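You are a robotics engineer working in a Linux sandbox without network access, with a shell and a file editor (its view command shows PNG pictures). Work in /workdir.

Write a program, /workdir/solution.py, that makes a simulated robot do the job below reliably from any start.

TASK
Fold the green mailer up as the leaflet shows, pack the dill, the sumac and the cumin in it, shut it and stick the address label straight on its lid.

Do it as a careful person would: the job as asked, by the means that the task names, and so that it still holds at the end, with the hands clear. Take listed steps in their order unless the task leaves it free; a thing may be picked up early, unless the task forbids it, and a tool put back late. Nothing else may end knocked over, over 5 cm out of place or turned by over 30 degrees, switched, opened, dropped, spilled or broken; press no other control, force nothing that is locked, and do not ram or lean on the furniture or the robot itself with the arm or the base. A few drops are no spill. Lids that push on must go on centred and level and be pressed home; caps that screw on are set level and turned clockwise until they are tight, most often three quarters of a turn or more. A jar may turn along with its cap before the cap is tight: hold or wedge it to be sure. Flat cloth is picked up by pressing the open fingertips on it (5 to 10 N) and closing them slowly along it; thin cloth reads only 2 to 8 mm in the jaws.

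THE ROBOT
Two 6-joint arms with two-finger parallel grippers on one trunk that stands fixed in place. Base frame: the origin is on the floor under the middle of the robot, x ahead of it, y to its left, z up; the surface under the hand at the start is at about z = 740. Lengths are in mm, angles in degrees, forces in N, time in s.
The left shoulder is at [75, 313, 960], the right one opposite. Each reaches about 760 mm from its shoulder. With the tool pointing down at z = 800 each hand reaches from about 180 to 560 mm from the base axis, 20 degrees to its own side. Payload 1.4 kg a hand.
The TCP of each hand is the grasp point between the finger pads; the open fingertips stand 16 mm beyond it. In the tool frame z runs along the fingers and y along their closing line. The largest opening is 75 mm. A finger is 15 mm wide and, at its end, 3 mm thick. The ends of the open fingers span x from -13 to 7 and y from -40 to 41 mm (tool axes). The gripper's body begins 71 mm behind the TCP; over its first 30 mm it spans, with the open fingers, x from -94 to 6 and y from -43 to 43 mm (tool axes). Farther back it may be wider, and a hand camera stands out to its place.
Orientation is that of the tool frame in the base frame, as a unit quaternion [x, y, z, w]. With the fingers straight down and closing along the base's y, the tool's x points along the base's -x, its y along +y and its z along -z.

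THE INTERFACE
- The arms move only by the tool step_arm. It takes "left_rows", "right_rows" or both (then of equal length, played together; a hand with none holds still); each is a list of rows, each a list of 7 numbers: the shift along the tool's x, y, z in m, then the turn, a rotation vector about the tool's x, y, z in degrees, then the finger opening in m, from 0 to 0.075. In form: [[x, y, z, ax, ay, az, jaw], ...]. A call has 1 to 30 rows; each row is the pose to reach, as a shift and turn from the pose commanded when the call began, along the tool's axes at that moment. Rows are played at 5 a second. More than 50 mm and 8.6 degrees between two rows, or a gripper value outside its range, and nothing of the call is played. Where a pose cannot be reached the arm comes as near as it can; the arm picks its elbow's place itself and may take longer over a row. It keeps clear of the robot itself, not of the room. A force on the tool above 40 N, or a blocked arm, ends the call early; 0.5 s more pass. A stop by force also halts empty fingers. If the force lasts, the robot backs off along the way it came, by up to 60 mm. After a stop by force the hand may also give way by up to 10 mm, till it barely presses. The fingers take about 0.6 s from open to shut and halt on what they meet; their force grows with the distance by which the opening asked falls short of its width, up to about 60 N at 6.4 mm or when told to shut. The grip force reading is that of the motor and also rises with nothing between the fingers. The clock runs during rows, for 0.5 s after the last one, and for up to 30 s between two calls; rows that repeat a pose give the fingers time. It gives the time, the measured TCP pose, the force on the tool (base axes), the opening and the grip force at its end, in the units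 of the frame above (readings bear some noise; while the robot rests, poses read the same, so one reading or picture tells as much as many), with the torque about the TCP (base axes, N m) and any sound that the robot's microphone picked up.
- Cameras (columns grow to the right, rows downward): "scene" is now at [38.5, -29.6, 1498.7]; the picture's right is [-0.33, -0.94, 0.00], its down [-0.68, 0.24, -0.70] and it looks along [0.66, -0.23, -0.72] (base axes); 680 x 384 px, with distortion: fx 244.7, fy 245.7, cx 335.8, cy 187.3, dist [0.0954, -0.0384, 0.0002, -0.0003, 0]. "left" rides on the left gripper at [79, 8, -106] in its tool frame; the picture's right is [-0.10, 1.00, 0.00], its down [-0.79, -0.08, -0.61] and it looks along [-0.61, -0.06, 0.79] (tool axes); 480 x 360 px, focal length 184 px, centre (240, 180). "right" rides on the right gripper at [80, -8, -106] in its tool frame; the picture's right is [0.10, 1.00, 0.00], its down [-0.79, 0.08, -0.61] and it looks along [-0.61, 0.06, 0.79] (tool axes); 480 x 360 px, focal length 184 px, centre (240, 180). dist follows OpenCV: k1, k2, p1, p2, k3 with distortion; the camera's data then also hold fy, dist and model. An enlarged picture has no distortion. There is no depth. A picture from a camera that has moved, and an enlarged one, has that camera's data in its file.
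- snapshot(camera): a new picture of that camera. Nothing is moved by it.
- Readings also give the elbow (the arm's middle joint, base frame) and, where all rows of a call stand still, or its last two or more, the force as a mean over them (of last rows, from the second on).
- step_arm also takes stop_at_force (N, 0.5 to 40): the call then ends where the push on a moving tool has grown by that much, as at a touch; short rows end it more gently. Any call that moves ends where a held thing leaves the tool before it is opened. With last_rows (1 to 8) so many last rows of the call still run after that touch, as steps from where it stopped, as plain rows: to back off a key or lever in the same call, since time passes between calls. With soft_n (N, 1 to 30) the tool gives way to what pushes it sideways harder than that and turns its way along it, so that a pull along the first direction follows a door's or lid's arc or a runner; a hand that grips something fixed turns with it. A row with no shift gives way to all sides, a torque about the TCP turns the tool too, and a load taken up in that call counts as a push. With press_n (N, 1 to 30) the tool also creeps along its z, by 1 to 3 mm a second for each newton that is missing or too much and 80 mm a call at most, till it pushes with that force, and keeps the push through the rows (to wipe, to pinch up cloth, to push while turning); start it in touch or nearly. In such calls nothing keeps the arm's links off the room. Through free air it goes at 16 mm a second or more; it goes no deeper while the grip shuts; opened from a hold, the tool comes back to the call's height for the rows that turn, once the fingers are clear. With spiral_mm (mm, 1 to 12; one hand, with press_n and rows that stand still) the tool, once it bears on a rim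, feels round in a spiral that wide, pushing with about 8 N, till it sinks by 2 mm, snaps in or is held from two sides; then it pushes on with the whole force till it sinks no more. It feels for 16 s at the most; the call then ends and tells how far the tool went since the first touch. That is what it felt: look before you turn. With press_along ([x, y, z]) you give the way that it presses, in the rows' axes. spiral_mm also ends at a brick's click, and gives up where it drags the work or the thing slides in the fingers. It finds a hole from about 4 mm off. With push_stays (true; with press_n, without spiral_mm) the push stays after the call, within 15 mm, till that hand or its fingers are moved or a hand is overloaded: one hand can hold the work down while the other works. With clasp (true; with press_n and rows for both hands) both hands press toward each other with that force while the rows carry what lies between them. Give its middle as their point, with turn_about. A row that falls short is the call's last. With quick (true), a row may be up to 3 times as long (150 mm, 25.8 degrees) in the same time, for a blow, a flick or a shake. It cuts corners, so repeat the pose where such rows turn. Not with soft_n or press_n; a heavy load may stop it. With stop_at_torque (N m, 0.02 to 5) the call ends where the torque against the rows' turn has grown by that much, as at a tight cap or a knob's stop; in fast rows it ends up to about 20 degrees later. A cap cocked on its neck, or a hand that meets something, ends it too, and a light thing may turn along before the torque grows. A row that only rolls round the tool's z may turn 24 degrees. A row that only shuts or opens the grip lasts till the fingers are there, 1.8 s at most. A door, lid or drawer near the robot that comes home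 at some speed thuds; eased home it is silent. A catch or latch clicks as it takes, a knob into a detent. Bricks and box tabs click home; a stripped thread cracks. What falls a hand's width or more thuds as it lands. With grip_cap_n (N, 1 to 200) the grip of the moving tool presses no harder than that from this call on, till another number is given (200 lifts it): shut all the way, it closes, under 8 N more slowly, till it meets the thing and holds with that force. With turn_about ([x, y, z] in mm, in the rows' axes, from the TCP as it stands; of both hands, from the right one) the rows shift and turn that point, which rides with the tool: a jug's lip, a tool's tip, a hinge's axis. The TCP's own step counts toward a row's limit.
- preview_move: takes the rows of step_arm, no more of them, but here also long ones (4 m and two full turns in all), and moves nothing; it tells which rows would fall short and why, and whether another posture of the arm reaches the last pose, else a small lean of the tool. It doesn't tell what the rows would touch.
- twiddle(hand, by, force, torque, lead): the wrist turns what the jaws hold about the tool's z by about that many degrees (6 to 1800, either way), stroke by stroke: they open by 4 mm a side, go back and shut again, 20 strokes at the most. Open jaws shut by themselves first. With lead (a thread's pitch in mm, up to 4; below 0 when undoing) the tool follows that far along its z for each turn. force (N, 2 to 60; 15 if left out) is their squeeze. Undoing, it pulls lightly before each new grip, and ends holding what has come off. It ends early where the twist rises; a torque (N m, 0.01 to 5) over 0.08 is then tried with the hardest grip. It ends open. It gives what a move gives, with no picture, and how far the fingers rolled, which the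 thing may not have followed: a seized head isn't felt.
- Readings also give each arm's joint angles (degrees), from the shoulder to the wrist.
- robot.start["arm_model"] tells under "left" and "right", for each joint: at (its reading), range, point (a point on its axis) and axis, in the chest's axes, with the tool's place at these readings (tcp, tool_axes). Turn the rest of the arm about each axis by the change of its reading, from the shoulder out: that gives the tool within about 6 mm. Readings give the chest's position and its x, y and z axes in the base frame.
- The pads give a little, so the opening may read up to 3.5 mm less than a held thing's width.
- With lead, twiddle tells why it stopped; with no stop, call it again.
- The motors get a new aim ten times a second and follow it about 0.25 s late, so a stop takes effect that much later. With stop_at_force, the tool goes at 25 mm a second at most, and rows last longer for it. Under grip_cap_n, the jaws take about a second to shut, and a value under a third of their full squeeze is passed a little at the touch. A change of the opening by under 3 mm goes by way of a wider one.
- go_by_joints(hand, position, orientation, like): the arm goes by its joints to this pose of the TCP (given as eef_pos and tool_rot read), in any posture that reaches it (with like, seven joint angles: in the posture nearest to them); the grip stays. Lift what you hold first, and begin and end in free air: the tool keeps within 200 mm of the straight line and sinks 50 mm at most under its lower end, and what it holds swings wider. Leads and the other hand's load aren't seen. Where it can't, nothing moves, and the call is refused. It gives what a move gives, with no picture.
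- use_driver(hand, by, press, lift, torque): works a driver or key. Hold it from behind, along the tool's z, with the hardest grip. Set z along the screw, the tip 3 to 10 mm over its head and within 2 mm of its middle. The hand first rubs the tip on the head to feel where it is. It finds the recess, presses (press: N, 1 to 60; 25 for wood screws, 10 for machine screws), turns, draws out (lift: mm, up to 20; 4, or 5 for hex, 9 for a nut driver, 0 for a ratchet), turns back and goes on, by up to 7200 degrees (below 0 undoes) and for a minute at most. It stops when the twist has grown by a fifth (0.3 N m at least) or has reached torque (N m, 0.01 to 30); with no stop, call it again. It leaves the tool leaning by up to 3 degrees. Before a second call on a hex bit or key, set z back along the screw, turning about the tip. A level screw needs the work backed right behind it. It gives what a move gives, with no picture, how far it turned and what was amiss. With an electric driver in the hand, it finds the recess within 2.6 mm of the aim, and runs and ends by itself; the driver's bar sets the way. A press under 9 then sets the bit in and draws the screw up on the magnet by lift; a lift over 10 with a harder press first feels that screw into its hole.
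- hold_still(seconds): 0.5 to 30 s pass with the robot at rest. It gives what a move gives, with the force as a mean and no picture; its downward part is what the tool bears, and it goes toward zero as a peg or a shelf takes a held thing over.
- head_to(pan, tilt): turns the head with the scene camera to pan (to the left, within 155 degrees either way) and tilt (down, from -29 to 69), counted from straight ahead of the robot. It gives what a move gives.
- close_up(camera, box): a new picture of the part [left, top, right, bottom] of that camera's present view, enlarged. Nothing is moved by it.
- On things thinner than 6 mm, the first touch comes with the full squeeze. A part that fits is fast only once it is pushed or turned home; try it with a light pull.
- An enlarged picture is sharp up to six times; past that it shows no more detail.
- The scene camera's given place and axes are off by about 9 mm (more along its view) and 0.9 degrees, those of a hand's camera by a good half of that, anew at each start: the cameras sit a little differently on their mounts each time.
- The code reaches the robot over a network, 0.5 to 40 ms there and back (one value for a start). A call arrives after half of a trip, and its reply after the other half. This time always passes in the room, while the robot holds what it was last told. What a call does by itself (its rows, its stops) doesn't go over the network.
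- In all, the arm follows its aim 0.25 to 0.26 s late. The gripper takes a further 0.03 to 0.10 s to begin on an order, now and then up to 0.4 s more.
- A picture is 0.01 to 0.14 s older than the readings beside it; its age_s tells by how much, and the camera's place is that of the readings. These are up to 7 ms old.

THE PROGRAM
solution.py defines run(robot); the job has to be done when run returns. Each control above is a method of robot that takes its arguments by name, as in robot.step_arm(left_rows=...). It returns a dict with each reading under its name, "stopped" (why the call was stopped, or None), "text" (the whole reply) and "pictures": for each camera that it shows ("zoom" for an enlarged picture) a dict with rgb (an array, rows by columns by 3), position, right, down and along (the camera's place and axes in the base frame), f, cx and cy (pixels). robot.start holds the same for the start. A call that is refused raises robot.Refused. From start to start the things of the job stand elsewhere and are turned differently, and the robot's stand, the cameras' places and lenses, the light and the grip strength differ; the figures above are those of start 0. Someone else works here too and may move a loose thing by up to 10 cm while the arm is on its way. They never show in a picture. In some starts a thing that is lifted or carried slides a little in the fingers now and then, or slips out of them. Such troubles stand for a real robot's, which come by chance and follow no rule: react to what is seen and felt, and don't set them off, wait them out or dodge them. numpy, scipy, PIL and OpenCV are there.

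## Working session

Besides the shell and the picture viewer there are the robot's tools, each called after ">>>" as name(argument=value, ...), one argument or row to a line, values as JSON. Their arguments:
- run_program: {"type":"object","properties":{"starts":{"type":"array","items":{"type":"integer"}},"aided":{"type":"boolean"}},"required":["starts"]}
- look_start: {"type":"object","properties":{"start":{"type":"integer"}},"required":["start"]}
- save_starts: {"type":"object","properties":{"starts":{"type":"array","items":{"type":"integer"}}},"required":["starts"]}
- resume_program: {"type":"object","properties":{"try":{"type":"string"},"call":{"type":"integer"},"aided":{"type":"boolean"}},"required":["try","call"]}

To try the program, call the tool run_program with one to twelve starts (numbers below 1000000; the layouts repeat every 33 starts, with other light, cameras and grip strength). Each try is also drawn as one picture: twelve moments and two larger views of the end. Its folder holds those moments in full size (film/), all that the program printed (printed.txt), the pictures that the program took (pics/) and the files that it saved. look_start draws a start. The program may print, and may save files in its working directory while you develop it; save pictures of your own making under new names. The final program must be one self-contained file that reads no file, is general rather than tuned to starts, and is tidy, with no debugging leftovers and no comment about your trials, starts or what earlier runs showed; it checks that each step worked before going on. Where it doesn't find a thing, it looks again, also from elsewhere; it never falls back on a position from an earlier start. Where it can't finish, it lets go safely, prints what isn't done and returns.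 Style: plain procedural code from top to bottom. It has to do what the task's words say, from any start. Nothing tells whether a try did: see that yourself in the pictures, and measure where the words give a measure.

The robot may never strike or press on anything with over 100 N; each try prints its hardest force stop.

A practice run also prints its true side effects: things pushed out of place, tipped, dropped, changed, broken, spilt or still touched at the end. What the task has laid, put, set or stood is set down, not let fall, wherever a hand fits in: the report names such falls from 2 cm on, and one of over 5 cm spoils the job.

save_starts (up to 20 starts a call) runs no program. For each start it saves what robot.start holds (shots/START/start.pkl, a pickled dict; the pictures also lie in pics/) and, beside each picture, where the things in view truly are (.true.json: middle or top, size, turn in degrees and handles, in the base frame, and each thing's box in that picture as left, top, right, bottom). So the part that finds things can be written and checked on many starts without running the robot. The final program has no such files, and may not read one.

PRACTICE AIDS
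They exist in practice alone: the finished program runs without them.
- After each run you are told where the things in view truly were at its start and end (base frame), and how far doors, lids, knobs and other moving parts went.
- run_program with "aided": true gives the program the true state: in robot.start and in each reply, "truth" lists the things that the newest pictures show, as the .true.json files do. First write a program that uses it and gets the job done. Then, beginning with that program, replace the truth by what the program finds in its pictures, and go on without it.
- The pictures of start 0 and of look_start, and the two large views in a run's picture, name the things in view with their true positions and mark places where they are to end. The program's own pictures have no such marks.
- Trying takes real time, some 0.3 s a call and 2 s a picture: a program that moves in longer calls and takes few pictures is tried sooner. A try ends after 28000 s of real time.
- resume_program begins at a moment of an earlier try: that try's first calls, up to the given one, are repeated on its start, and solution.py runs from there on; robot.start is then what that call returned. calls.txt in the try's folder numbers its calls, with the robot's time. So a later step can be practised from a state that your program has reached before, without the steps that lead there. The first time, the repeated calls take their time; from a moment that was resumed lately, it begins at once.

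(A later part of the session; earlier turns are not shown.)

View /tmp/a.png

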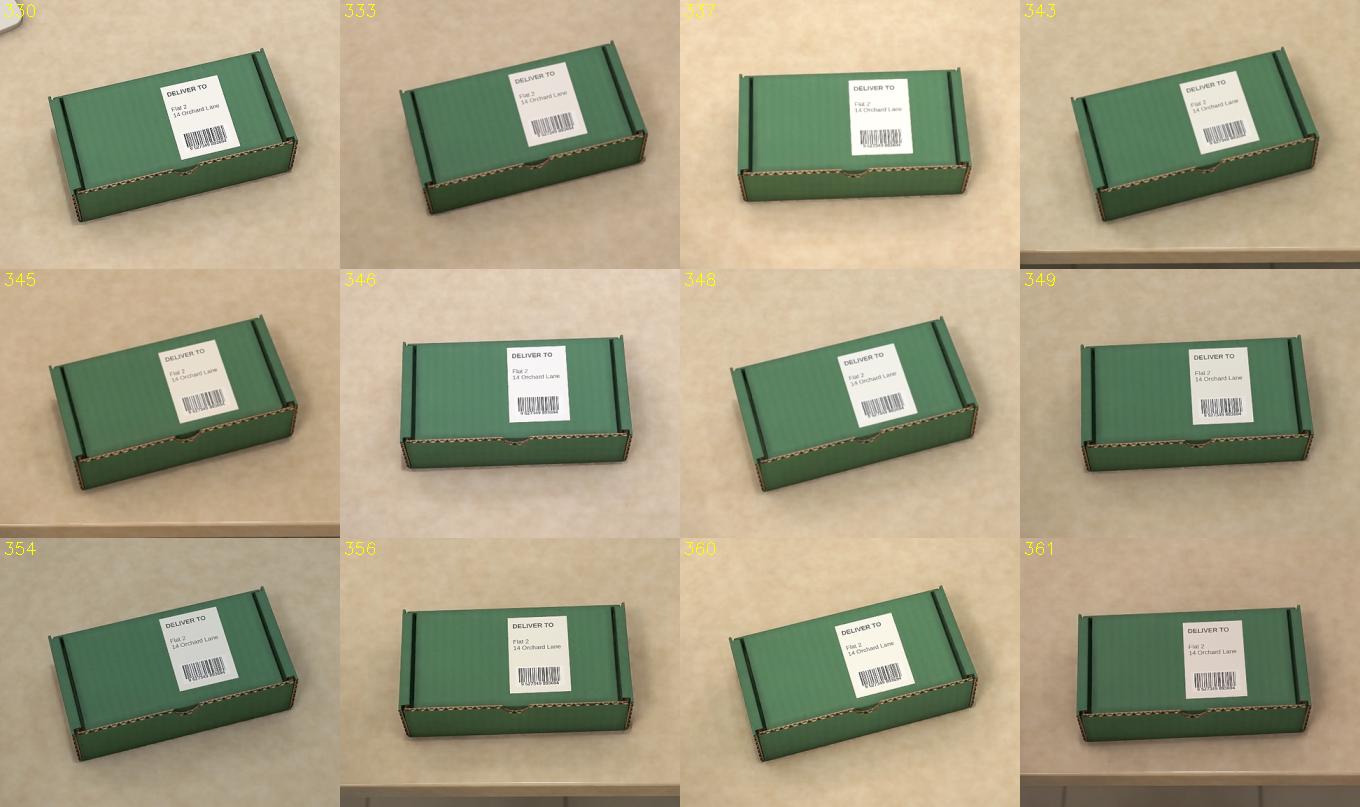

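View /tmp/b.png

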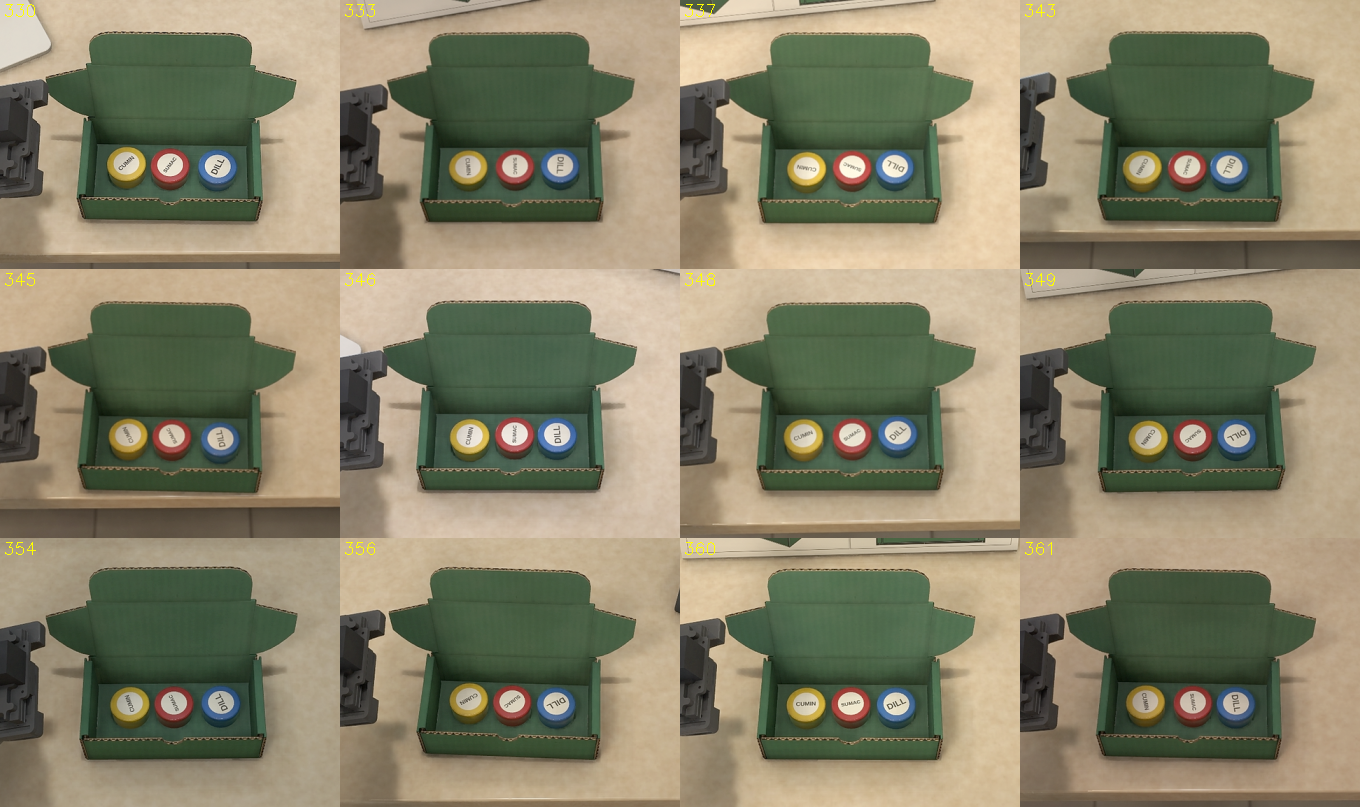

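>>> run_program(
  starts=[397,398,400,401,402,404,405,406,408,410,416,425],
)

```text
start 397: the program ran to its end; ended at 816 s after 489 calls; force stops 0; side effects: none; picture: runs/080_start397/film.png
truly, at the start (base frame, mm): green mailer middle [415.0, 1.0, 741.0], turned -64.0 degrees; dill middle [475.0, 314.0, 759.0], turned 12.0 degrees; green mailer inside top [419.0, 2.0, 743.0], turned -64.0 degrees; sumac middle [457.0, 398.0, 759.0], turned 12.0 degrees; cumin middle [440.0, 481.0, 759.0], turned 12.0 degrees; address label middle [471.0, -302.0, 815.0], turned -126.0 degrees; label feeder middle [510.0, -330.0, 777.0], turned -126.0 degrees; green mailer right front ear middle [398.0, -129.0, 741.0], turned to -0.0 degrees (shut 90.0, open 0.0); green mailer right inner wall middle [493.0, -161.0, 741.0], turned to 0.0 degrees (shut 90.0, open 0.0); green mailer right wall top middle [480.0, -135.0, 741.0], turned to -0.0 degrees (shut 90.0, open 0.0); white parcel board middle [457.0, 398.0, 744.0], turned 12.0 degrees; green mailer right outer wall middle [467.0, -108.0, 741.0], turned to -0.0 degrees (shut 90.0, open 0.0); green mailer front wall middle [350.0, -31.0, 741.0], turned to 0.0 degrees (shut 90.0, open 0.0)
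truly, at the end (base frame, mm): green mailer middle [392.0, 11.0, 741.0], turned -87.0 degrees; cumin middle [396.0, 64.0, 754.0], turned -71.0 degrees; address label middle [392.0, -6.0, 794.0], turned -87.0 degrees; white parcel board middle [457.0, 397.0, 744.0], turned 12.0 degrees; label feeder middle [510.0, -330.0, 777.0], turned -126.0 degrees; green mailer left wall top middle [388.0, 101.0, 795.0], turned to 81.5 degrees (shut 90.0, open 0.0); green mailer left front ear middle [361.0, 100.0, 767.0], turned to 89.4 degrees (shut 90.0, open 0.0); green mailer left outer wall middle [388.0, 105.0, 768.0], turned to 89.5 degrees (shut 90.0, open 0.0)
truly, parts that move: green mailer right front ear turns from 90 (shut) to 0 (open) degrees: -0 at the start, -2.7 to 167.4 on the way, 89.4 at the end; green mailer right inner wall turns from 90 (shut) to 0 (open) degrees: 0 at the start, 0 to 109.8 on the way, 85.2 at the end; green mailer right wall top turns from 90 (shut) to 0 (open) degrees: -0 at the start, -0.7 to 99 on the way, 94 at the end; green mailer right outer wall turns from 90 (shut) to 0 (open) degrees: -0 at the start, -0.1 to 90.3 on the way, 89.5 at the end; green mailer front wall turns from 90 (shut) to 0 (open) degrees: 0 at the start, -1.8 to 135.8 on the way, 88.8 at the end; green mailer left inner wall turns from 90 (shut) to 0 (open) degrees: -0 at the start, -0 to 109 on the way, 97.7 at the end; green mailer left wall top turns from 90 (shut) to 0 (open) degrees: -0 at the start, -0 to 98.7 on the way, 81.5 at the end; green mailer left outer wall turns from 90 (shut) to 0 (open) degrees: -0 at the start, -0.1 to 90.5 on the way, 89.5 at the end
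Trouble in pack: the dill is not where it was seen.
The mailer is folded, packed, shut and labelled.

start 398: the program ran to its end; ended at 788 s after 461 calls; force stops 0; side effects: none; picture: runs/080_start398/film.png
truly, at the start (base frame, mm): green mailer middle [452.0, 48.0, 741.0], turned -96.0 degrees; dill middle [434.0, 388.0, 759.0], turned -18.0 degrees; green mailer inside top [456.0, 48.0, 743.0], turned -96.0 degrees; sumac middle [461.0, 469.0, 759.0], turned -18.0 degrees; cumin middle [488.0, 550.0, 759.0], turned -18.0 degrees; address label middle [457.0, -256.0, 815.0], turned -95.0 degrees; green mailer left front ear middle [392.0, 165.0, 741.0], turned to -0.0 degrees (shut 90.0, open 0.0); green mailer left inner wall middle [470.0, 226.0, 741.0], turned to -0.0 degrees (shut 90.0, open 0.0); green mailer left wall top middle [467.0, 198.0, 741.0], turned to -0.0 degrees (shut 90.0, open 0.0); label feeder middle [505.0, -260.0, 777.0], turned -95.0 degrees; green mailer left outer wall middle [464.0, 168.0, 741.0], turned to -0.0 degrees (shut 90.0, open 0.0); white parcel board middle [461.0, 469.0, 744.0], turned -18.0 degrees; green mailer front wall middle [379.0, 56.0, 741.0], turned to 0.0 degrees (shut 90.0, open 0.0); green mailer right inner wall middle [434.0, -129.0, 741.0], turned to 0.0 degrees (shut 90.0, open 0.0); green mailer left back ear middle [534.0, 151.0, 741.0], turned to 0.0 degrees (shut 90.0, open 0.0); green mailer right wall top middle [437.0, -101.0, 741.0], turned to -0.0 degrees (shut 90.0, open 0.0)
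truly, at the end (base frame, mm): green mailer middle [389.0, 19.0, 741.0], turned -87.0 degrees; cumin middle [393.0, 71.0, 754.0], turned -105.0 degrees; address label middle [395.0, -4.0, 794.0], turned -86.0 degrees; white parcel board middle [462.0, 470.0, 744.0], turned -18.0 degrees; label feeder middle [505.0, -260.0, 777.0], turned -95.0 degrees; green mailer left wall top middle [385.0, 109.0, 795.0], turned to 83.4 degrees (shut 90.0, open 0.0); green mailer left front ear middle [357.0, 107.0, 767.0], turned to 89.4 degrees (shut 90.0, open 0.0); green mailer left outer wall middle [384.0, 112.0, 768.0], turned to 89.5 degrees (shut 90.0, open 0.0); green mailer left inner wall middle [385.0, 105.0, 770.0], turned to 95.7 degrees (shut 90.0, open 0.0); green mailer left lid wing middle [386.0, 101.0, 773.0], turned to 88.8 degrees (shut 90.0, open 0.0)
truly, parts that move: green mailer left front ear turns from 90 (shut) to 0 (open) degrees: -0 at the start, -2.8 to 159.9 on the way, 89.4 at the end; green mailer left inner wall turns from 90 (shut) to 0 (open) degrees: -0 at the start, -0 to 103.1 on the way, 95.7 at the end; green mailer left wall top turns from 90 (shut) to 0 (open) degrees: -0 at the start, -0 to 98.7 on the way, 83.4 at the end; green mailer left outer wall turns from 90 (shut) to 0 (open) degrees: -0 at the start, -0.1 to 90.5 on the way, 89.5 at the end; green mailer front wall turns from 90 (shut) to 0 (open) degrees: 0 at the start, 0 to 135.8 on the way, 88.8 at the end; green mailer right inner wall turns from 90 (shut) to 0 (open) degrees: 0 at the start, 0 to 100.4 on the way, 96 at the end; green mailer left back ear turns from 90 (shut) to 0 (open) degrees: 0 at the start, -1.1 to 160.6 on the way, 89.4 at the end; green mailer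 right wall top turns from 90 (shut) to 0 (open) degrees: -0 at the start, -0.7 to 98.6 on the way, 83.2 at the end
The mailer is folded, packed, shut and labelled.

start 400: the program ran to its end; ended at 851 s after 483 calls; force stops 1, the hardest at 40 N; side effects: none; picture: runs/080_start400/film.png
truly, at the start (base frame, mm): green mailer middle [406.0, -51.0, 741.0], turned -122.0 degrees; dill middle [711.0, 281.0, 759.0], turned 89.0 degrees; green mailer inside top [410.0, -53.0, 743.0], turned -122.0 degrees; sumac middle [626.0, 283.0, 759.0], turned 89.0 degrees; cumin middle [541.0, 285.0, 759.0], turned 89.0 degrees; address label middle [399.0, -415.0, 815.0], turned -78.0 degrees; green mailer right front ear middle [287.0, -106.0, 741.0], turned to -0.0 degrees (shut 90.0, open 0.0); green mailer right outer wall middle [342.0, -152.0, 741.0], turned to -0.0 degrees (shut 90.0, open 0.0); green mailer right wall top middle [327.0, -177.0, 741.0], turned to -0.0 degrees (shut 90.0, open 0.0); green mailer right inner wall middle [311.0, -202.0, 741.0], turned to 0.0 degrees (shut 90.0, open 0.0); green mailer right back ear middle [408.0, -182.0, 741.0], turned to 0.0 degrees (shut 90.0, open 0.0); green mailer front wall middle [345.0, -12.0, 741.0], turned to 0.0 degrees (shut 90.0, open 0.0); green mailer back wall middle [468.0, -89.0, 741.0], turned to -0.0 degrees (shut 90.0, open 0.0); green mailer right lid wing middle [475.0, -213.0, 741.0], turned to 0.0 degrees (shut 90.0, open 0.0); green mailer lid middle [529.0, -127.0, 741.0], turned to -0.0 degrees (shut 90.0, open 0.0); green mailer left front ear middle [404.0, 80.0, 741.0], turned to -0.0 degrees (shut 90.0, open 0.0)
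truly, at the end (base frame, mm): green mailer middle [378.0, 35.0, 742.0], turned -91.0 degrees; dill middle [711.0, 281.0, 759.0], turned 89.0 degrees; green mailer inside top [382.0, 35.0, 743.0], turned -91.0 degrees; sumac middle [626.0, 283.0, 759.0], turned 89.0 degrees; cumin middle [541.0, 285.0, 759.0], turned 89.0 degrees; address label middle [399.0, -415.0, 815.0], turned -78.0 degrees; label feeder middle [446.0, -405.0, 777.0], turned -78.0 degrees; green mailer left wall top middle [381.0, 168.0, 780.0], turned to 42.9 degrees (shut 90.0, open 0.0); green mailer left inner wall middle [380.0, 146.0, 796.0], turned to 66.9 degrees (shut 90.0, open 0.0); green mailer right inner wall middle [375.0, -144.0, 742.0], turned to 0.7 degrees (shut 90.0, open 0.0); green mailer left outer wall middle [380.0, 148.0, 759.0], turned to 41.7 degrees (shut 90.0, open 0.0); green mailer left front ear middle [348.0, 126.0, 770.0], turned to 88.8 degrees (shut 90.0, open 0.0); green mailer left lid wing middle [444.0, 135.0, 838.0], turned to 0.1 degrees (shut 90.0, open 0.0); green mailer right wall top middle [375.0, -115.0, 742.0], turned to 0.5 degrees (shut 90.0, open 0.0); green mailer left back ear middle [411.0, 125.0, 770.0], turned to 89.2 degrees (shut 90.0, open 0.0)
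truly, parts that move: green mailer right front ear turns from 90 (shut) to 0 (open) degrees: -0 at the start, -3.9 to 167.8 on the way, 88.8 at the end; green mailer right outer wall turns from 90 (shut) to 0 (open) degrees: -0 at the start, -0.6 to 1.4 on the way, -0 at the end; green mailer right wall top turns from 90 (shut) to 0 (open) degrees: -0 at the start, -0.7 to 0.9 on the way, 0.5 at the end; green mailer right inner wall turns from 90 (shut) to 0 (open) degrees: 0 at the start, 0 to 1.2 on the way, 0.7 at the end; green mailer right back ear turns from 90 (shut) to 0 (open) degrees: 0 at the start, -4.3 to 154 on the way, 87.1 at the end; green mailer front wall turns from 90 (shut) to 0 (open) degrees: 0 at the start, -1.6 to 136.5 on the way, 78.7 at the end; green mailer back wall turns from 90 (shut) to 0 (open) degrees: -0 at the start, -0 to 88.4 on the way, 79.9 at the end; green mailer right lid wing turns from 90 (shut) to 0 (open) degrees: 0 at the start, -0.4 to 0.1 on the way, -0.4 at the end
Trouble in left_side: the left outer crease stands at only 0 degrees.
Trouble in left_side: stopped in row 13 (right hand): the held thing left the tool; the commanded pose is now the measured one.
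Trouble in left_side: the left outer crease stands at only 48 degrees.
Trouble in left_side: stopped in row 2 (right hand): the force on the tool passed its limit at 40 N (the readings are from after the stop); the commanded pose is now the measured one.
Trouble in left_side: the left outer crease stands at only 36 degrees.
Not done: rolling the left side in, rolling the right side in, packing the tins, bending the tuck flap, bending the right wing, bending the left wing, lowering the lid, shutting the lid, putting the label on, pressing the label down.

start 401: the program ran to its end; ended at 784 s after 466 calls; force stops 0; side effects: none; picture: runs/080_start401/film.png
truly, at the start (base frame, mm): green mailer middle [457.0, -37.0, 741.0], turned -120.0 degrees; dill middle [524.0, 291.0, 759.0], turned -60.0 degrees; green mailer inside top [460.0, -39.0, 743.0], turned -120.0 degrees; sumac middle [598.0, 333.0, 759.0], turned -60.0 degrees; cumin middle [672.0, 375.0, 759.0], turned -60.0 degrees; address label middle [561.0, -326.0, 815.0], turned -113.0 degrees; green mailer right inner wall middle [366.0, -191.0, 741.0], turned to 0.0 degrees (shut 90.0, open 0.0); green mailer right wall top middle [381.0, -166.0, 741.0], turned to -0.0 degrees (shut 90.0, open 0.0); label feeder middle [606.0, -345.0, 777.0], turned -113.0 degrees; green mailer right outer wall middle [396.0, -140.0, 741.0], turned to -0.0 degrees (shut 90.0, open 0.0); green mailer right back ear middle [463.0, -167.0, 741.0], turned to 0.0 degrees (shut 90.0, open 0.0); green mailer right front ear middle [339.0, -95.0, 741.0], turned to -0.0 degrees (shut 90.0, open 0.0); green mailer right lid wing middle [530.0, -197.0, 741.0], turned to 0.0 degrees (shut 90.0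, open 0.0)
truly, at the end (base frame, mm): green mailer middle [397.0, 13.0, 741.0], turned -91.0 degrees; cumin middle [402.0, 62.0, 754.0], turned -157.0 degrees; address label middle [397.0, -7.0, 794.0], turned -89.0 degrees; green mailer left wall top middle [398.0, 103.0, 795.0], turned to 82.9 degrees (shut 90.0, open 0.0); green mailer left front ear middle [371.0, 103.0, 767.0], turned to 89.4 degrees (shut 90.0, open 0.0); green mailer left outer wall middle [398.0, 106.0, 768.0], turned to 89.5 degrees (shut 90.0, open 0.0)
truly, parts that move: green mailer right inner wall turns from 90 (shut) to 0 (open) degrees: 0 at the start, 0 to 100.5 on the way, 95.9 at the end; green mailer right wall top turns from 90 (shut) to 0 (open) degrees: -0 at the start, -0.7 to 98.7 on the way, 83.2 at the end; green mailer right outer wall turns from 90 (shut) to 0 (open) degrees: -0 at the start, -0.1 to 90.3 on the way, 89.5 at the end; green mailer right back ear turns from 90 (shut) to 0 (open) degrees: 0 at the start, -3.4 to 158.5 on the way, 89.4 at the end; green mailer right front ear turns from 90 (shut) to 0 (open) degrees: -0 at the start, -2.4 to 165.5 on the way, 89.4 at the end; green mailer right lid wing turns from 90 (shut) to 0 (open) degrees: 0 at the start, -6.9 to 151.1 on the way, 88.8 at the end; green mailer front wall turns from 90 (shut) to 0 (open) degrees: 0 at the start, 0 to 135.6 on the way, 88.8 at the end; green mailer left front ear turns from 90 (shut) to 0 (open) degrees: -0 at the start, -2.4 to 164.6 on the way, 89.4 at the end
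The mailer is folded, packed, shut and labelled.

start 402: the program ran to its end; ended at 831 s after 489 calls; force stops 0; side effects: none; picture: runs/080_start402/film.png
truly, at the start (base frame, mm): green mailer middle [372.0, 67.0, 741.0], turned -97.0 degrees; dill middle [363.0, 353.0, 759.0], turned -73.0 degrees; green mailer inside top [376.0, 67.0, 743.0], turned -97.0 degrees; sumac middle [444.0, 378.0, 759.0], turned -73.0 degrees; cumin middle [525.0, 403.0, 759.0], turned -73.0 degrees; address label middle [371.0, -300.0, 815.0], turned -117.0 degrees; label feeder middle [414.0, -322.0, 777.0], turned -117.0 degrees; green mailer right inner wall middle [351.0, -110.0, 741.0], turned to 0.0 degrees (shut 90.0, open 0.0); white parcel board middle [444.0, 378.0, 744.0], turned -73.0 degrees; green mailer right wall top middle [355.0, -81.0, 741.0], turned to -0.0 degrees (shut 90.0, open 0.0); green mailer right outer wall middle [358.0, -52.0, 741.0], turned to -0.0 degrees (shut 90.0, open 0.0); green mailer right front ear middle [288.0, -33.0, 741.0], turned to -0.0 degrees (shut 90.0, open 0.0); green mailer right back ear middle [430.0, -50.0, 741.0], turned to 0.0 degrees (shut 90.0, open 0.0); green mailer left inner wall middle [393.0, 245.0, 741.0], turned to -0.0 degrees (shut 90.0, open 0.0); green mailer right lid wing middle [504.0, -50.0, 741.0], turned to 0.0 degrees (shut 90.0, open 0.0)
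truly, at the end (base frame, mm): green mailer middle [399.0, 3.0, 741.0], turned -87.0 degrees; cumin middle [404.0, 57.0, 754.0], turned -145.0 degrees; address label middle [400.0, -20.0, 794.0], turned -87.0 degrees; label feeder middle [414.0, -322.0, 777.0], turned -117.0 degrees; white parcel board middle [444.0, 378.0, 744.0], turned -73.0 degrees; green mailer left wall top middle [394.0, 94.0, 795.0], turned to 81.8 degrees (shut 90.0, open 0.0); green mailer left front ear middle [367.0, 92.0, 767.0], turned to 89.4 degrees (shut 90.0, open 0.0); green mailer left outer wall middle [393.0, 97.0, 768.0], turned to 89.5 degrees (shut 90.0, open 0.0)
truly, parts that move: green mailer right inner wall turns from 90 (shut) to 0 (open) degrees: 0 at the start, 0 to 107.6 on the way, 97.9 at the end; green mailer right wall top turns from 90 (shut) to 0 (open) degrees: -0 at the start, -0.8 to 95.8 on the way, 81.2 at the end; green mailer right outer wall turns from 90 (shut) to 0 (open) degrees: -0 at the start, -0.3 to 90.4 on the way, 89.5 at the end; green mailer right front ear turns from 90 (shut) to 0 (open) degrees: -0 at the start, -2.9 to 168.3 on the way, 89.4 at the end; green mailer right back ear turns from 90 (shut) to 0 (open) degrees: 0 at the start, -3.6 to 154.5 on the way, 89.4 at the end; green mailer left inner wall turns from 90 (shut) to 0 (open) degrees: -0 at the start, -0 to 109.2 on the way, 97.3 at the end; green mailer right lid wing turns from 90 (shut) to 0 (open) degrees: 0 at the start, 0 to 151.2 on the way, 88.8 at the end; green mailer left front ear turns from 90 (shut) to 0 (open) degrees: -0 at the start, -2.9 to 167.1 on the way, 89.4 at the end
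Trouble in right_ears: the right back ear crease stands at only 30 degrees.
The mailer is folded, packed, shut and labelled.

start 404: the program ran to its end; ended at 816 s after 476 calls; force stops 0; side effects: none; picture: runs/080_start404/film.png
truly, at the start (base frame, mm): green mailer middle [390.0, 27.0, 741.0], turned -102.0 degrees; dill middle [483.0, 314.0, 759.0], turned 19.0 degrees; green mailer inside top [394.0, 26.0, 743.0], turned -102.0 degrees; sumac middle [456.0, 395.0, 759.0], turned 19.0 degrees; cumin middle [429.0, 475.0, 759.0], turned 19.0 degrees; address label middle [384.0, -281.0, 815.0], turned -103.0 degrees; green mailer right front ear middle [297.0, -65.0, 741.0], turned to -0.0 degrees (shut 90.0, open 0.0); green mailer front wall middle [319.0, 42.0, 741.0], turned to 0.0 degrees (shut 90.0, open 0.0); green mailer right outer wall middle [365.0, -90.0, 741.0], turned to -0.0 degrees (shut 90.0, open 0.0); green mailer right wall top middle [358.0, -120.0, 741.0], turned to -0.0 degrees (shut 90.0, open 0.0); green mailer right inner wall middle [352.0, -148.0, 741.0], turned to 0.0 degrees (shut 90.0, open 0.0); green mailer right back ear middle [437.0, -96.0, 741.0], turned to 0.0 degrees (shut 90.0, open 0.0); green mailer left front ear middle [344.0, 149.0, 741.0], turned to -0.0 degrees (shut 90.0, open 0.0); green mailer back wall middle [462.0, 11.0, 741.0], turned to -0.0 degrees (shut 90.0, open 0.0); green mailer left outer wall middle [416.0, 144.0, 741.0], turned to -0.0 degrees (shut 90.0, open 0.0); green mailer left wall top middle [422.0, 173.0, 741.0], turned to -0.0 degrees (shut 90.0, open 0.0)
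truly, at the end (base frame, mm): green mailer middle [401.0, 5.0, 741.0], turned -87.0 degrees; cumin middle [407.0, 52.0, 754.0], turned -64.0 degrees; address label middle [404.0, -15.0, 794.0], turned -87.0 degrees; label feeder middle [431.0, -293.0, 777.0], turned -103.0 degrees; white parcel board middle [456.0, 395.0, 744.0], turned 19.0 degrees; green mailer left wall top middle [396.0, 95.0, 795.0], turned to 82.0 degrees (shut 90.0, open 0.0); green mailer left front ear middle [369.0, 93.0, 767.0], turned to 89.4 degrees (shut 90.0, open 0.0); green mailer left outer wall middle [396.0, 98.0, 768.0], turned to 89.5 degrees (shut 90.0, open 0.0); green mailer left inner wall middle [397.0, 91.0, 770.0], turned to 97.2 degrees (shut 90.0, open 0.0)
truly, parts that move: green mailer right front ear turns from 90 (shut) to 0 (open) degrees: -0 at the start, -2.3 to 165 on the way, 89.4 at the end; green mailer front wall turns from 90 (shut) to 0 (open) degrees: 0 at the start, -1.5 to 135.5 on the way, 88.8 at the end; green mailer right outer wall turns from 90 (shut) to 0 (open) degrees: -0 at the start, -0.1 to 90.3 on the way, 89.5 at the end; green mailer right wall top turns from 90 (shut) to 0 (open) degrees: -0 at the start, -0.7 to 97.9 on the way, 80.7 at the end; green mailer right inner wall turns from 90 (shut) to 0 (open) degrees: 0 at the start, 0 to 107.8 on the way, 98.4 at the end; green mailer right back ear turns from 90 (shut) to 0 (open) degrees: 0 at the start, -3.3 to 151 on the way, 89.4 at the end; green mailer left front ear turns from 90 (shut) to 0 (open) degrees: -0 at the start, -2.3 to 161.9 on the way, 89.4 at the end; green mailer back wall turns from 90 (shut) to 0 (open) degrees: -0 at the start, -0 to 91.5 on the way, 91.4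 at the end
The mailer is folded, packed, shut and labelled.

start 405: the program ran to its end; ended at 807 s after 473 calls; force stops 0; side effects: none; picture: runs/080_start405/film.png
truly, at the start (base frame, mm): green mailer middle [484.0, -55.0, 741.0], turned -72.0 degrees; dill middle [530.0, 229.0, 759.0], turned -35.0 degrees; green mailer inside top [488.0, -54.0, 743.0], turned -72.0 degrees; sumac middle [578.0, 299.0, 759.0], turned -35.0 degrees; cumin middle [627.0, 368.0, 759.0], turned -35.0 degrees; address label middle [537.0, -377.0, 815.0], turned -69.0 degrees; green mailer front wall middle [415.0, -77.0, 741.0], turned to 0.0 degrees (shut 90.0, open 0.0); green mailer left front ear middle [383.0, 28.0, 741.0], turned to -0.0 degrees (shut 90.0, open 0.0); green mailer right front ear middle [449.0, -182.0, 741.0], turned to -0.0 degrees (shut 90.0, open 0.0); green mailer left outer wall middle [448.0, 59.0, 741.0], turned to -0.0 degrees (shut 90.0, open 0.0); green mailer right outer wall middle [521.0, -170.0, 741.0], turned to -0.0 degrees (shut 90.0, open 0.0); green mailer left wall top middle [439.0, 87.0, 741.0], turned to -0.0 degrees (shut 90.0, open 0.0); green mailer right wall top middle [530.0, -198.0, 741.0], turned to -0.0 degrees (shut 90.0, open 0.0); green mailer left inner wall middle [431.0, 115.0, 741.0], turned to -0.0 degrees (shut 90.0, open 0.0); green mailer back wall middle [554.0, -33.0, 741.0], turned to -0.0 degrees (shut 90.0, open 0.0); green mailer right inner wall middle [538.0, -226.0, 741.0], turned to 0.0 degrees (shut 90.0, open 0.0)
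truly, at the end (base frame, mm): green mailer middle [428.0, 6.0, 741.0], turned -89.0 degrees; cumin middle [437.0, 55.0, 754.0], turned -102.0 degrees; address label middle [429.0, -16.0, 794.0], turned -89.0 degrees; label feeder middle [582.0, -360.0, 777.0], turned -69.0 degrees; green mailer left wall top middle [427.0, 96.0, 795.0], turned to 82.2 degrees (shut 90.0, open 0.0); green mailer left front ear middle [400.0, 95.0, 767.0], turned to 89.4 degrees (shut 90.0, open 0.0)
truly, parts that move: green mailer front wall turns from 90 (shut) to 0 (open) degrees: 0 at the start, 0 to 135.7 on the way, 88.8 at the end; green mailer left front ear turns from 90 (shut) to 0 (open) degrees: -0 at the start, -2.6 to 162.3 on the way, 89.4 at the end; green mailer right front ear turns from 90 (shut) to 0 (open) degrees: -0 at the start, -2.6 to 167.2 on the way, 89.4 at the end; green mailer left outer wall turns from 90 (shut) to 0 (open) degrees: -0 at the start, -0.1 to 90.5 on the way, 89.5 at the end; green mailer right outer wall turns from 90 (shut) to 0 (open) degrees: -0 at the start, -0.1 to 90.4 on the way, 89.5 at the end; green mailer left wall top turns from 90 (shut) to 0 (open) degrees: -0 at the start, -0 to 97.5 on the way, 82.2 at the end; green mailer right wall top turns from 90 (shut) to 0 (open) degrees: -0 at the start, -0.7 to 98 on the way, 81 at the end; green mailer left inner wall turns from 90 (shut) to 0 (open) degrees: -0 at the start, -0 to 109.3 on the way, 96.9 at the end
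The mailer is folded, packed, shut and labelled.

start 406: the program ran to its end; ended at 829 s after 483 calls; force stops 0; side effects: none; picture: runs/080_start406/film.png
truly, at the start (base frame, mm): green mailer middle [415.0, 108.0, 741.0], turned -115.0 degrees; dill middle [508.0, 541.0, 759.0], turned -169.0 degrees; green mailer inside top [419.0, 106.0, 743.0], turned -115.0 degrees; sumac middle [525.0, 457.0, 759.0], turned -169.0 degrees; cumin middle [542.0, 374.0, 759.0], turned -169.0 degrees; address label middle [494.0, -193.0, 815.0], turned -95.0 degrees; green mailer left front ear middle [397.0, 238.0, 741.0], turned to -0.0 degrees (shut 90.0, open 0.0); green mailer left inner wall middle [490.0, 270.0, 741.0], turned to -0.0 degrees (shut 90.0, open 0.0); green mailer left wall top middle [478.0, 244.0, 741.0], turned to -0.0 degrees (shut 90.0, open 0.0); green mailer left outer wall middle [466.0, 217.0, 741.0], turned to -0.0 degrees (shut 90.0, open 0.0); white parcel board middle [525.0, 457.0, 744.0], turned -169.0 degrees; green mailer front wall middle [349.0, 139.0, 741.0], turned to 0.0 degrees (shut 90.0, open 0.0); label feeder middle [542.0, -197.0, 777.0], turned -95.0 degrees; green mailer left back ear middle [526.0, 177.0, 741.0], turned to 0.0 degrees (shut 90.0, open 0.0); green mailer right inner wall middle [339.0, -54.0, 741.0], turned to 0.0 degrees (shut 90.0, open 0.0); green mailer right wall top middle [352.0, -28.0, 741.0], turned to -0.0 degrees (shut 90.0, open 0.0)
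truly, at the end (base frame, mm): green mailer middle [397.0, 18.0, 741.0], turned -88.0 degrees; cumin middle [402.0, 68.0, 754.0], turned 125.0 degrees; address label middle [395.0, -5.0, 794.0], turned -89.0 degrees; white parcel board middle [525.0, 457.0, 744.0], turned -169.0 degrees; green mailer left wall top middle [394.0, 108.0, 795.0], turned to 83.0 degrees (shut 90.0, open 0.0); green mailer left front ear middle [367.0, 107.0, 767.0], turned to 89.4 degrees (shut 90.0, open 0.0); green mailer left outer wall middle [394.0, 112.0, 768.0], turned to 89.5 degrees (shut 90.0, open 0.0); green mailer left inner wall middle [394.0, 105.0, 770.0], turned to 96.2 degrees (shut 90.0, open 0.0)
truly, parts that move: green mailer left front ear turns from 90 (shut) to 0 (open) degrees: -0 at the start, -3.3 to 166 on the way, 89.4 at the end; green mailer left inner wall turns from 90 (shut) to 0 (open) degrees: -0 at the start, -0 to 105.6 on the way, 96.2 at the end; green mailer left wall top turns from 90 (shut) to 0 (open) degrees: -0 at the start, -0 to 98.5 on the way, 83 at the end; green mailer left outer wall turns from 90 (shut) to 0 (open) degrees: -0 at the start, -0 to 90.5 on the way, 89.5 at the end; green mailer front wall turns from 90 (shut) to 0 (open) degrees: 0 at the start, -1.4 to 136.1 on the way, 88.8 at the end; green mailer left back ear turns from 90 (shut) to 0 (open) degrees: 0 at the start, -1.2 to 156.1 on the way, 89.4 at the end; green mailer right inner wall turns from 90 (shut) to 0 (open) degrees: 0 at the start, 0 to 100.3 on the way, 95.9 at the end; green mailer right wall top turns from 90 (shut) to 0 (open) degrees: -0 at the start, -0.6 to 98.9 on the way, 83.3 at the end
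The mailer is folded, packed, shut and labelled.

start 408: the program ran to its end; ended at 829 s after 488 calls; force stops 0; side effects: none; picture: runs/080_start408/film.png
truly, at the start (base frame, mm): green mailer middle [463.0, 112.0, 741.0], turned -87.0 degrees; dill middle [460.0, 458.0, 759.0], turned -126.0 degrees; green mailer inside top [467.0, 113.0, 743.0], turned -87.0 degrees; sumac middle [530.0, 408.0, 759.0], turned -126.0 degrees; cumin middle [599.0, 359.0, 759.0], turned -126.0 degrees; address label middle [460.0, -213.0, 815.0], turned -82.0 degrees; green mailer right front ear middle [397.0, -1.0, 741.0], turned to -0.0 degrees (shut 90.0, open 0.0); green mailer front wall middle [390.0, 109.0, 741.0], turned to 0.0 degrees (shut 90.0, open 0.0); green mailer right outer wall middle [469.0, -7.0, 741.0], turned to -0.0 degrees (shut 90.0, open 0.0); green mailer right wall top middle [471.0, -37.0, 741.0], turned to -0.0 degrees (shut 90.0, open 0.0); green mailer right inner wall middle [472.0, -66.0, 741.0], turned to 0.0 degrees (shut 90.0, open 0.0); green mailer left front ear middle [386.0, 218.0, 741.0], turned to -0.0 degrees (shut 90.0, open 0.0); green mailer right back ear middle [540.0, 6.0, 741.0], turned to 0.0 degrees (shut 90.0, open 0.0); label feeder middle [507.0, -206.0, 777.0], turned -82.0 degrees; green mailer back wall middle [536.0, 116.0, 741.0], turned to -0.0 degrees (shut 90.0, open 0.0); green mailer left outer wall middle [457.0, 232.0, 741.0], turned to -0.0 degrees (shut 90.0, open 0.0)
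truly, at the end (base frame, mm): green mailer middle [415.0, 11.0, 741.0], turned -87.0 degrees; cumin middle [422.0, 61.0, 754.0], turned 157.0 degrees; address label middle [419.0, -11.0, 794.0], turned -87.0 degrees; white parcel board middle [530.0, 408.0, 744.0], turned -125.0 degrees; label feeder middle [507.0, -206.0, 777.0], turned -82.0 degrees; green mailer left wall top middle [410.0, 101.0, 795.0], turned to 84.3 degrees (shut 90.0, open 0.0); green mailer left front ear middle [383.0, 100.0, 767.0], turned to 89.4 degrees (shut 90.0, open 0.0); green mailer left outer wall middle [410.0, 105.0, 768.0], turned to 89.5 degrees (shut 90.0, open 0.0); green mailer left inner wall middle [410.0, 97.0, 769.0], turned to 94.9 degrees (shut 90.0, open 0.0); green mailer left lid wing middle [412.0, 94.0, 773.0], turned to 88.8 degrees (shut 90.0, open 0.0)
truly, parts that move: green mailer right front ear turns from 90 (shut) to 0 (open) degrees: -0 at the start, -7.3 to 152.2 on the way, 89.4 at the end; green mailer front wall turns from 90 (shut) to 0 (open) degrees: 0 at the start, -1.5 to 138.2 on the way, 88.8 at the end; green mailer right outer wall turns from 90 (shut) to 0 (open) degrees: -0 at the start, -0.1 to 90.3 on the way, 89.5 at the end; green mailer right wall top turns from 90 (shut) to 0 (open) degrees: -0 at the start, -0.7 to 94 on the way, 82.8 at the end; green mailer right inner wall turns from 90 (shut) to 0 (open) degrees: 0 at the start, 0 to 104.2 on the way, 96.3 at the end; green mailer left front ear turns from 90 (shut) to 0 (open) degrees: -0 at the start, -7.3 to 167 on the way, 89.4 at the end; green mailer right back ear turns from 90 (shut) to 0 (open) degrees: 0 at the start, -3.3 to 157.5 on the way, 89.4 at the end;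 green mailer back wall turns from 90 (shut) to 0 (open) degrees: -0 at the start, -0 to 95.6 on the way, 91.4 at the end
The mailer is folded, packed, shut and labelled.

start 410: the program ran to its end; ended at 769 s after 455 calls; force stops 0; side effects: none; picture: runs/080_start410/film.png
truly, at the start (base frame, mm): green mailer middle [464.0, -53.0, 741.0], turned -83.0 degrees; dill middle [593.0, 280.0, 759.0], turned 66.0 degrees; green mailer inside top [468.0, -53.0, 743.0], turned -83.0 degrees; sumac middle [516.0, 314.0, 759.0], turned 66.0 degrees; cumin middle [438.0, 349.0, 759.0], turned 66.0 degrees; address label middle [540.0, -424.0, 815.0], turned -111.0 degrees; green mailer front wall middle [392.0, -63.0, 741.0], turned to 0.0 degrees (shut 90.0, open 0.0); green mailer right front ear middle [407.0, -171.0, 741.0], turned to -0.0 degrees (shut 90.0, open 0.0); green mailer left front ear middle [379.0, 46.0, 741.0], turned to -0.0 degrees (shut 90.0, open 0.0); green mailer right outer wall middle [480.0, -172.0, 741.0], turned to -0.0 degrees (shut 90.0, open 0.0); green mailer right wall top middle [484.0, -202.0, 741.0], turned to -0.0 degrees (shut 90.0, open 0.0); green mailer right inner wall middle [487.0, -231.0, 741.0], turned to 0.0 degrees (shut 90.0, open 0.0); green mailer left outer wall middle [449.0, 66.0, 741.0], turned to -0.0 degrees (shut 90.0, open 0.0); green mailer back wall middle [537.0, -44.0, 741.0], turned to -0.0 degrees (shut 90.0, open 0.0); green mailer right back ear middle [549.0, -153.0, 741.0], turned to 0.0 degrees (shut 90.0, open 0.0); green mailer left wall top middle [445.0, 95.0, 741.0], turned to -0.0 degrees (shut 90.0, open 0.0)
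truly, at the end (base frame, mm): green mailer middle [410.0, 19.0, 741.0], turned -90.0 degrees; dill middle [415.0, -28.0, 754.0], turned 6.0 degrees; cumin middle [415.0, 67.0, 754.0], turned -2.0 degrees; address label middle [412.0, 1.0, 794.0], turned -90.0 degrees; white parcel board middle [516.0, 314.0, 744.0], turned 66.0 degrees; label feeder middle [584.0, -441.0, 777.0], turned -111.0 degrees; green mailer left wall top middle [410.0, 109.0, 795.0], turned to 82.2 degrees (shut 90.0, open 0.0); green mailer left front ear middle [383.0, 109.0, 767.0], turned to 89.4 degrees (shut 90.0, open 0.0); green mailer left outer wall middle [410.0, 113.0, 768.0], turned to 89.5 degrees (shut 90.0, open 0.0)
truly, parts that move: green mailer front wall turns from 90 (shut) to 0 (open) degrees: 0 at the start, 0 to 136.1 on the way, 88.8 at the end; green mailer right front ear turns from 90 (shut) to 0 (open) degrees: -0 at the start, -3.2 to 163.4 on the way, 89.4 at the end; green mailer left front ear turns from 90 (shut) to 0 (open) degrees: -0 at the start, -3.2 to 167.8 on the way, 89.4 at the end; green mailer right outer wall turns from 90 (shut) to 0 (open) degrees: -0 at the start, -0.1 to 90.1 on the way, 89.5 at the end; green mailer right wall top turns from 90 (shut) to 0 (open) degrees: -0 at the start, -0.7 to 97.7 on the way, 82.8 at the end; green mailer right inner wall turns from 90 (shut) to 0 (open) degrees: 0 at the start, 0 to 107.5 on the way, 96.4 at the end; green mailer left outer wall turns from 90 (shut) to 0 (open) degrees: -0 at the start, -0.1 to 90.5 on the way, 89.5 at the end; green mailer back wall turns from 90 (shut) to 0 (open) degrees: -0 at the start, -0 to 95.8 on the way, 91.4 at the end
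The mailer is folded, packed, shut and labelled.

start 416: the program ran to its end; ended at 866 s after 516 calls; force stops 0; side effects: none; picture: runs/080_start416/film.png
truly, at the start (base frame, mm): green mailer middle [469.0, 16.0, 741.0], turned -126.0 degrees; dill middle [785.0, 366.0, 759.0], turned 109.0 degrees; green mailer inside top [472.0, 14.0, 743.0], turned -126.0 degrees; sumac middle [705.0, 337.0, 759.0], turned 109.0 degrees; cumin middle [624.0, 309.0, 759.0], turned 109.0 degrees; address label middle [450.0, -345.0, 815.0], turned -93.0 degrees; green mailer right inner wall middle [364.0, -129.0, 741.0], turned to 0.0 degrees (shut 90.0, open 0.0); green mailer right wall top middle [381.0, -105.0, 741.0], turned to -0.0 degrees (shut 90.0, open 0.0); green mailer right front ear middle [347.0, -31.0, 741.0], turned to -0.0 degrees (shut 90.0, open 0.0); green mailer right outer wall middle [399.0, -81.0, 741.0], turned to -0.0 degrees (shut 90.0, open 0.0); green mailer right back ear middle [463.0, -115.0, 741.0], turned to 0.0 degrees (shut 90.0, open 0.0); green mailer front wall middle [410.0, 59.0, 741.0], turned to 0.0 degrees (shut 90.0, open 0.0); green mailer right lid wing middle [527.0, -150.0, 741.0], turned to 0.0 degrees (shut 90.0, open 0.0); green mailer back wall middle [528.0, -27.0, 741.0], turned to -0.0 degrees (shut 90.0, open 0.0); green mailer lid middle [586.0, -69.0, 741.0], turned to -0.0 degrees (shut 90.0, open 0.0); label feeder middle [498.0, -348.0, 777.0], turned -93.0 degrees
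truly, at the end (base frame, mm): green mailer middle [411.0, 31.0, 741.0], turned -87.0 degrees; dill middle [411.0, 85.0, 754.0], turned 29.0 degrees; address label middle [411.0, 11.0, 794.0], turned -87.0 degrees; label feeder middle [498.0, -348.0, 777.0], turned -93.0 degrees; green mailer left wall top middle [407.0, 121.0, 795.0], turned to 81.7 degrees (shut 90.0, open 0.0); green mailer left front ear middle [379.0, 119.0, 767.0], turned to 89.4 degrees (shut 90.0, open 0.0)
truly, parts that move: green mailer right inner wall turns from 90 (shut) to 0 (open) degrees: 0 at the start, 0 to 108.2 on the way, 97.7 at the end; green mailer right wall top turns from 90 (shut) to 0 (open) degrees: -0 at the start, -0.7 to 98.8 on the way, 81.4 at the end; green mailer right front ear turns from 90 (shut) to 0 (open) degrees: -0 at the start, -3.2 to 168.9 on the way, 89.4 at the end; green mailer right outer wall turns from 90 (shut) to 0 (open) degrees: -0 at the start, -0.1 to 90.3 on the way, 89.5 at the end; green mailer right back ear turns from 90 (shut) to 0 (open) degrees: 0 at the start, -3.8 to 157.4 on the way, 89.4 at the end; green mailer front wall turns from 90 (shut) to 0 (open) degrees: 0 at the start, 0 to 136.1 on the way, 88.6 at the end; green mailer right lid wing turns from 90 (shut) to 0 (open) degrees: 0 at the start, 0 to 152.2 on the way, 88.8 at the end; green mailer back wall turns from 90 (shut) to 0 (open) degrees: -0 at the start, -0.1 to 95.2 on the way, 91.4 at the end
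The mailer is folded, packed, shut and labelled.

start 425: the program ran to its end; ended at 847 s after 486 calls; force stops 0; side effects: none; picture: runs/080_start425/film.png
truly, at the start (base frame, mm): green mailer middle [489.0, -116.0, 741.0], turned -79.0 degrees; dill middle [466.0, 304.0, 759.0], turned -129.0 degrees; green mailer inside top [493.0, -115.0, 743.0], turned -79.0 degrees; sumac middle [532.0, 251.0, 759.0], turned -129.0 degrees; cumin middle [599.0, 198.0, 759.0], turned -129.0 degrees; address label middle [617.0, -435.0, 815.0], turned -53.0 degrees; green mailer front wall middle [418.0, -130.0, 741.0], turned to 0.0 degrees (shut 90.0, open 0.0); green mailer right front ear middle [441.0, -237.0, 741.0], turned to -0.0 degrees (shut 90.0, open 0.0); green mailer left front ear middle [398.0, -22.0, 741.0], turned to -0.0 degrees (shut 90.0, open 0.0); green mailer right outer wall middle [513.0, -233.0, 741.0], turned to -0.0 degrees (shut 90.0, open 0.0); green mailer right wall top middle [519.0, -263.0, 741.0], turned to -0.0 degrees (shut 90.0, open 0.0); green mailer right inner wall middle [525.0, -291.0, 741.0], turned to 0.0 degrees (shut 90.0, open 0.0); green mailer left outer wall middle [466.0, 2.0, 741.0], turned to -0.0 degrees (shut 90.0, open 0.0); green mailer back wall middle [561.0, -101.0, 741.0], turned to -0.0 degrees (shut 90.0, open 0.0); green mailer right back ear middle [581.0, -209.0, 741.0], turned to 0.0 degrees (shut 90.0, open 0.0); green mailer left wall top middle [460.0, 31.0, 741.0], turned to -0.0 degrees (shut 90.0, open 0.0)
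truly, at the end (base frame, mm): green mailer middle [462.0, -8.0, 741.0], turned -73.0 degrees; green mailer inside top [465.0, -7.0, 743.0], turned -73.0 degrees; cumin middle [452.0, 37.0, 754.0], turned -160.0 degrees; address label middle [468.0, -30.0, 794.0], turned -74.0 degrees; white parcel board middle [532.0, 247.0, 744.0], turned -128.0 degrees
truly, parts that move: green mailer front wall turns from 90 (shut) to 0 (open) degrees: 0 at the start, 0 to 135.4 on the way, 88.8 at the end; green mailer right front ear turns from 90 (shut) to 0 (open) degrees: -0 at the start, -2 to 166.8 on the way, 89.4 at the end; green mailer left front ear turns from 90 (shut) to 0 (open) degrees: -0 at the start, -2 to 163.7 on the way, 89.4 at the end; green mailer right outer wall turns from 90 (shut) to 0 (open) degrees: -0 at the start, -0.1 to 90.3 on the way, 89.5 at the end; green mailer right wall top turns from 90 (shut) to 0 (open) degrees: -0 at the start, -0.6 to 99.1 on the way, 81.4 at the end; green mailer right inner wall turns from 90 (shut) to 0 (open) degrees: 0 at the start, 0 to 100.2 on the way, 97.7 at the end; green mailer left outer wall turns from 90 (shut) to 0 (open) degrees: -0 at the start, -0.1 to 90.4 on the way, 89.5 at the end; green mailer back wall turns from 90 (shut) to 0 (open) degrees: -0 at the start, -0.5 to 96.3 on the way, 91.4 at the end
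Trouble in left_ears: the left back ear crease stands at only 44 degrees.
The mailer is folded, packed, shut and labelled.
```

```bash
cd /workdir && cmp solution.py backup/final079.py && echo same && ls runs | tail -30 && cat dev/ends.py
```

```text
same
078_start291
078_start292
078_start293
078_start296
078_start308
078_start314
079_start330
079_start333
079_start337
079_start343
079_start345
079_start346
079_start348
079_start349
079_start354
079_start356
079_start360
079_start361
080_start397
080_start398
080_start400
080_start401
080_start402
080_start404
080_start405
080_start406
080_start408
080_start410
080_start416
080_start425
import sys,glob,cv2,json,numpy as np
run=sys.argv[1]; A=[];B=[]
def tile(f,t):
    im=cv2.imread(f); im=cv2.resize(im,(476,269),interpolation=cv2.INTER_AREA)[:,68:408].copy()
    im=np.clip((im/255.)**0.75*255,0,255).astype(np.uint8); cv2.putText(im,t,(3,16),0,0.55,(0,255,255),1); return im
for d in sorted(glob.glob(f'/workdir/runs/{run}_start*')):
    z=sorted(glob.glob(d+'/pics/*_zoom.png')); st=d.split('start')[1]
    A.append(tile(z[-2],st))
    last=max(int(f.split('/')[-1][:3]) for f in glob.glob(d+'/pics/*_left.png'))
    after=[f for f in z if int(f.split('/')[-1][:3])>last]
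    B.append(tile(after[0],st))
for L,o in((A,'/tmp/a.png'),(B,'/tmp/b.png')):
    L+=[np.zeros_like(L[0])]*(-len(L)%4); cv2.imwrite(o,np.vstack([np.hstack(L[i:i+4]) for i in range(0,len(L),4)]))
```

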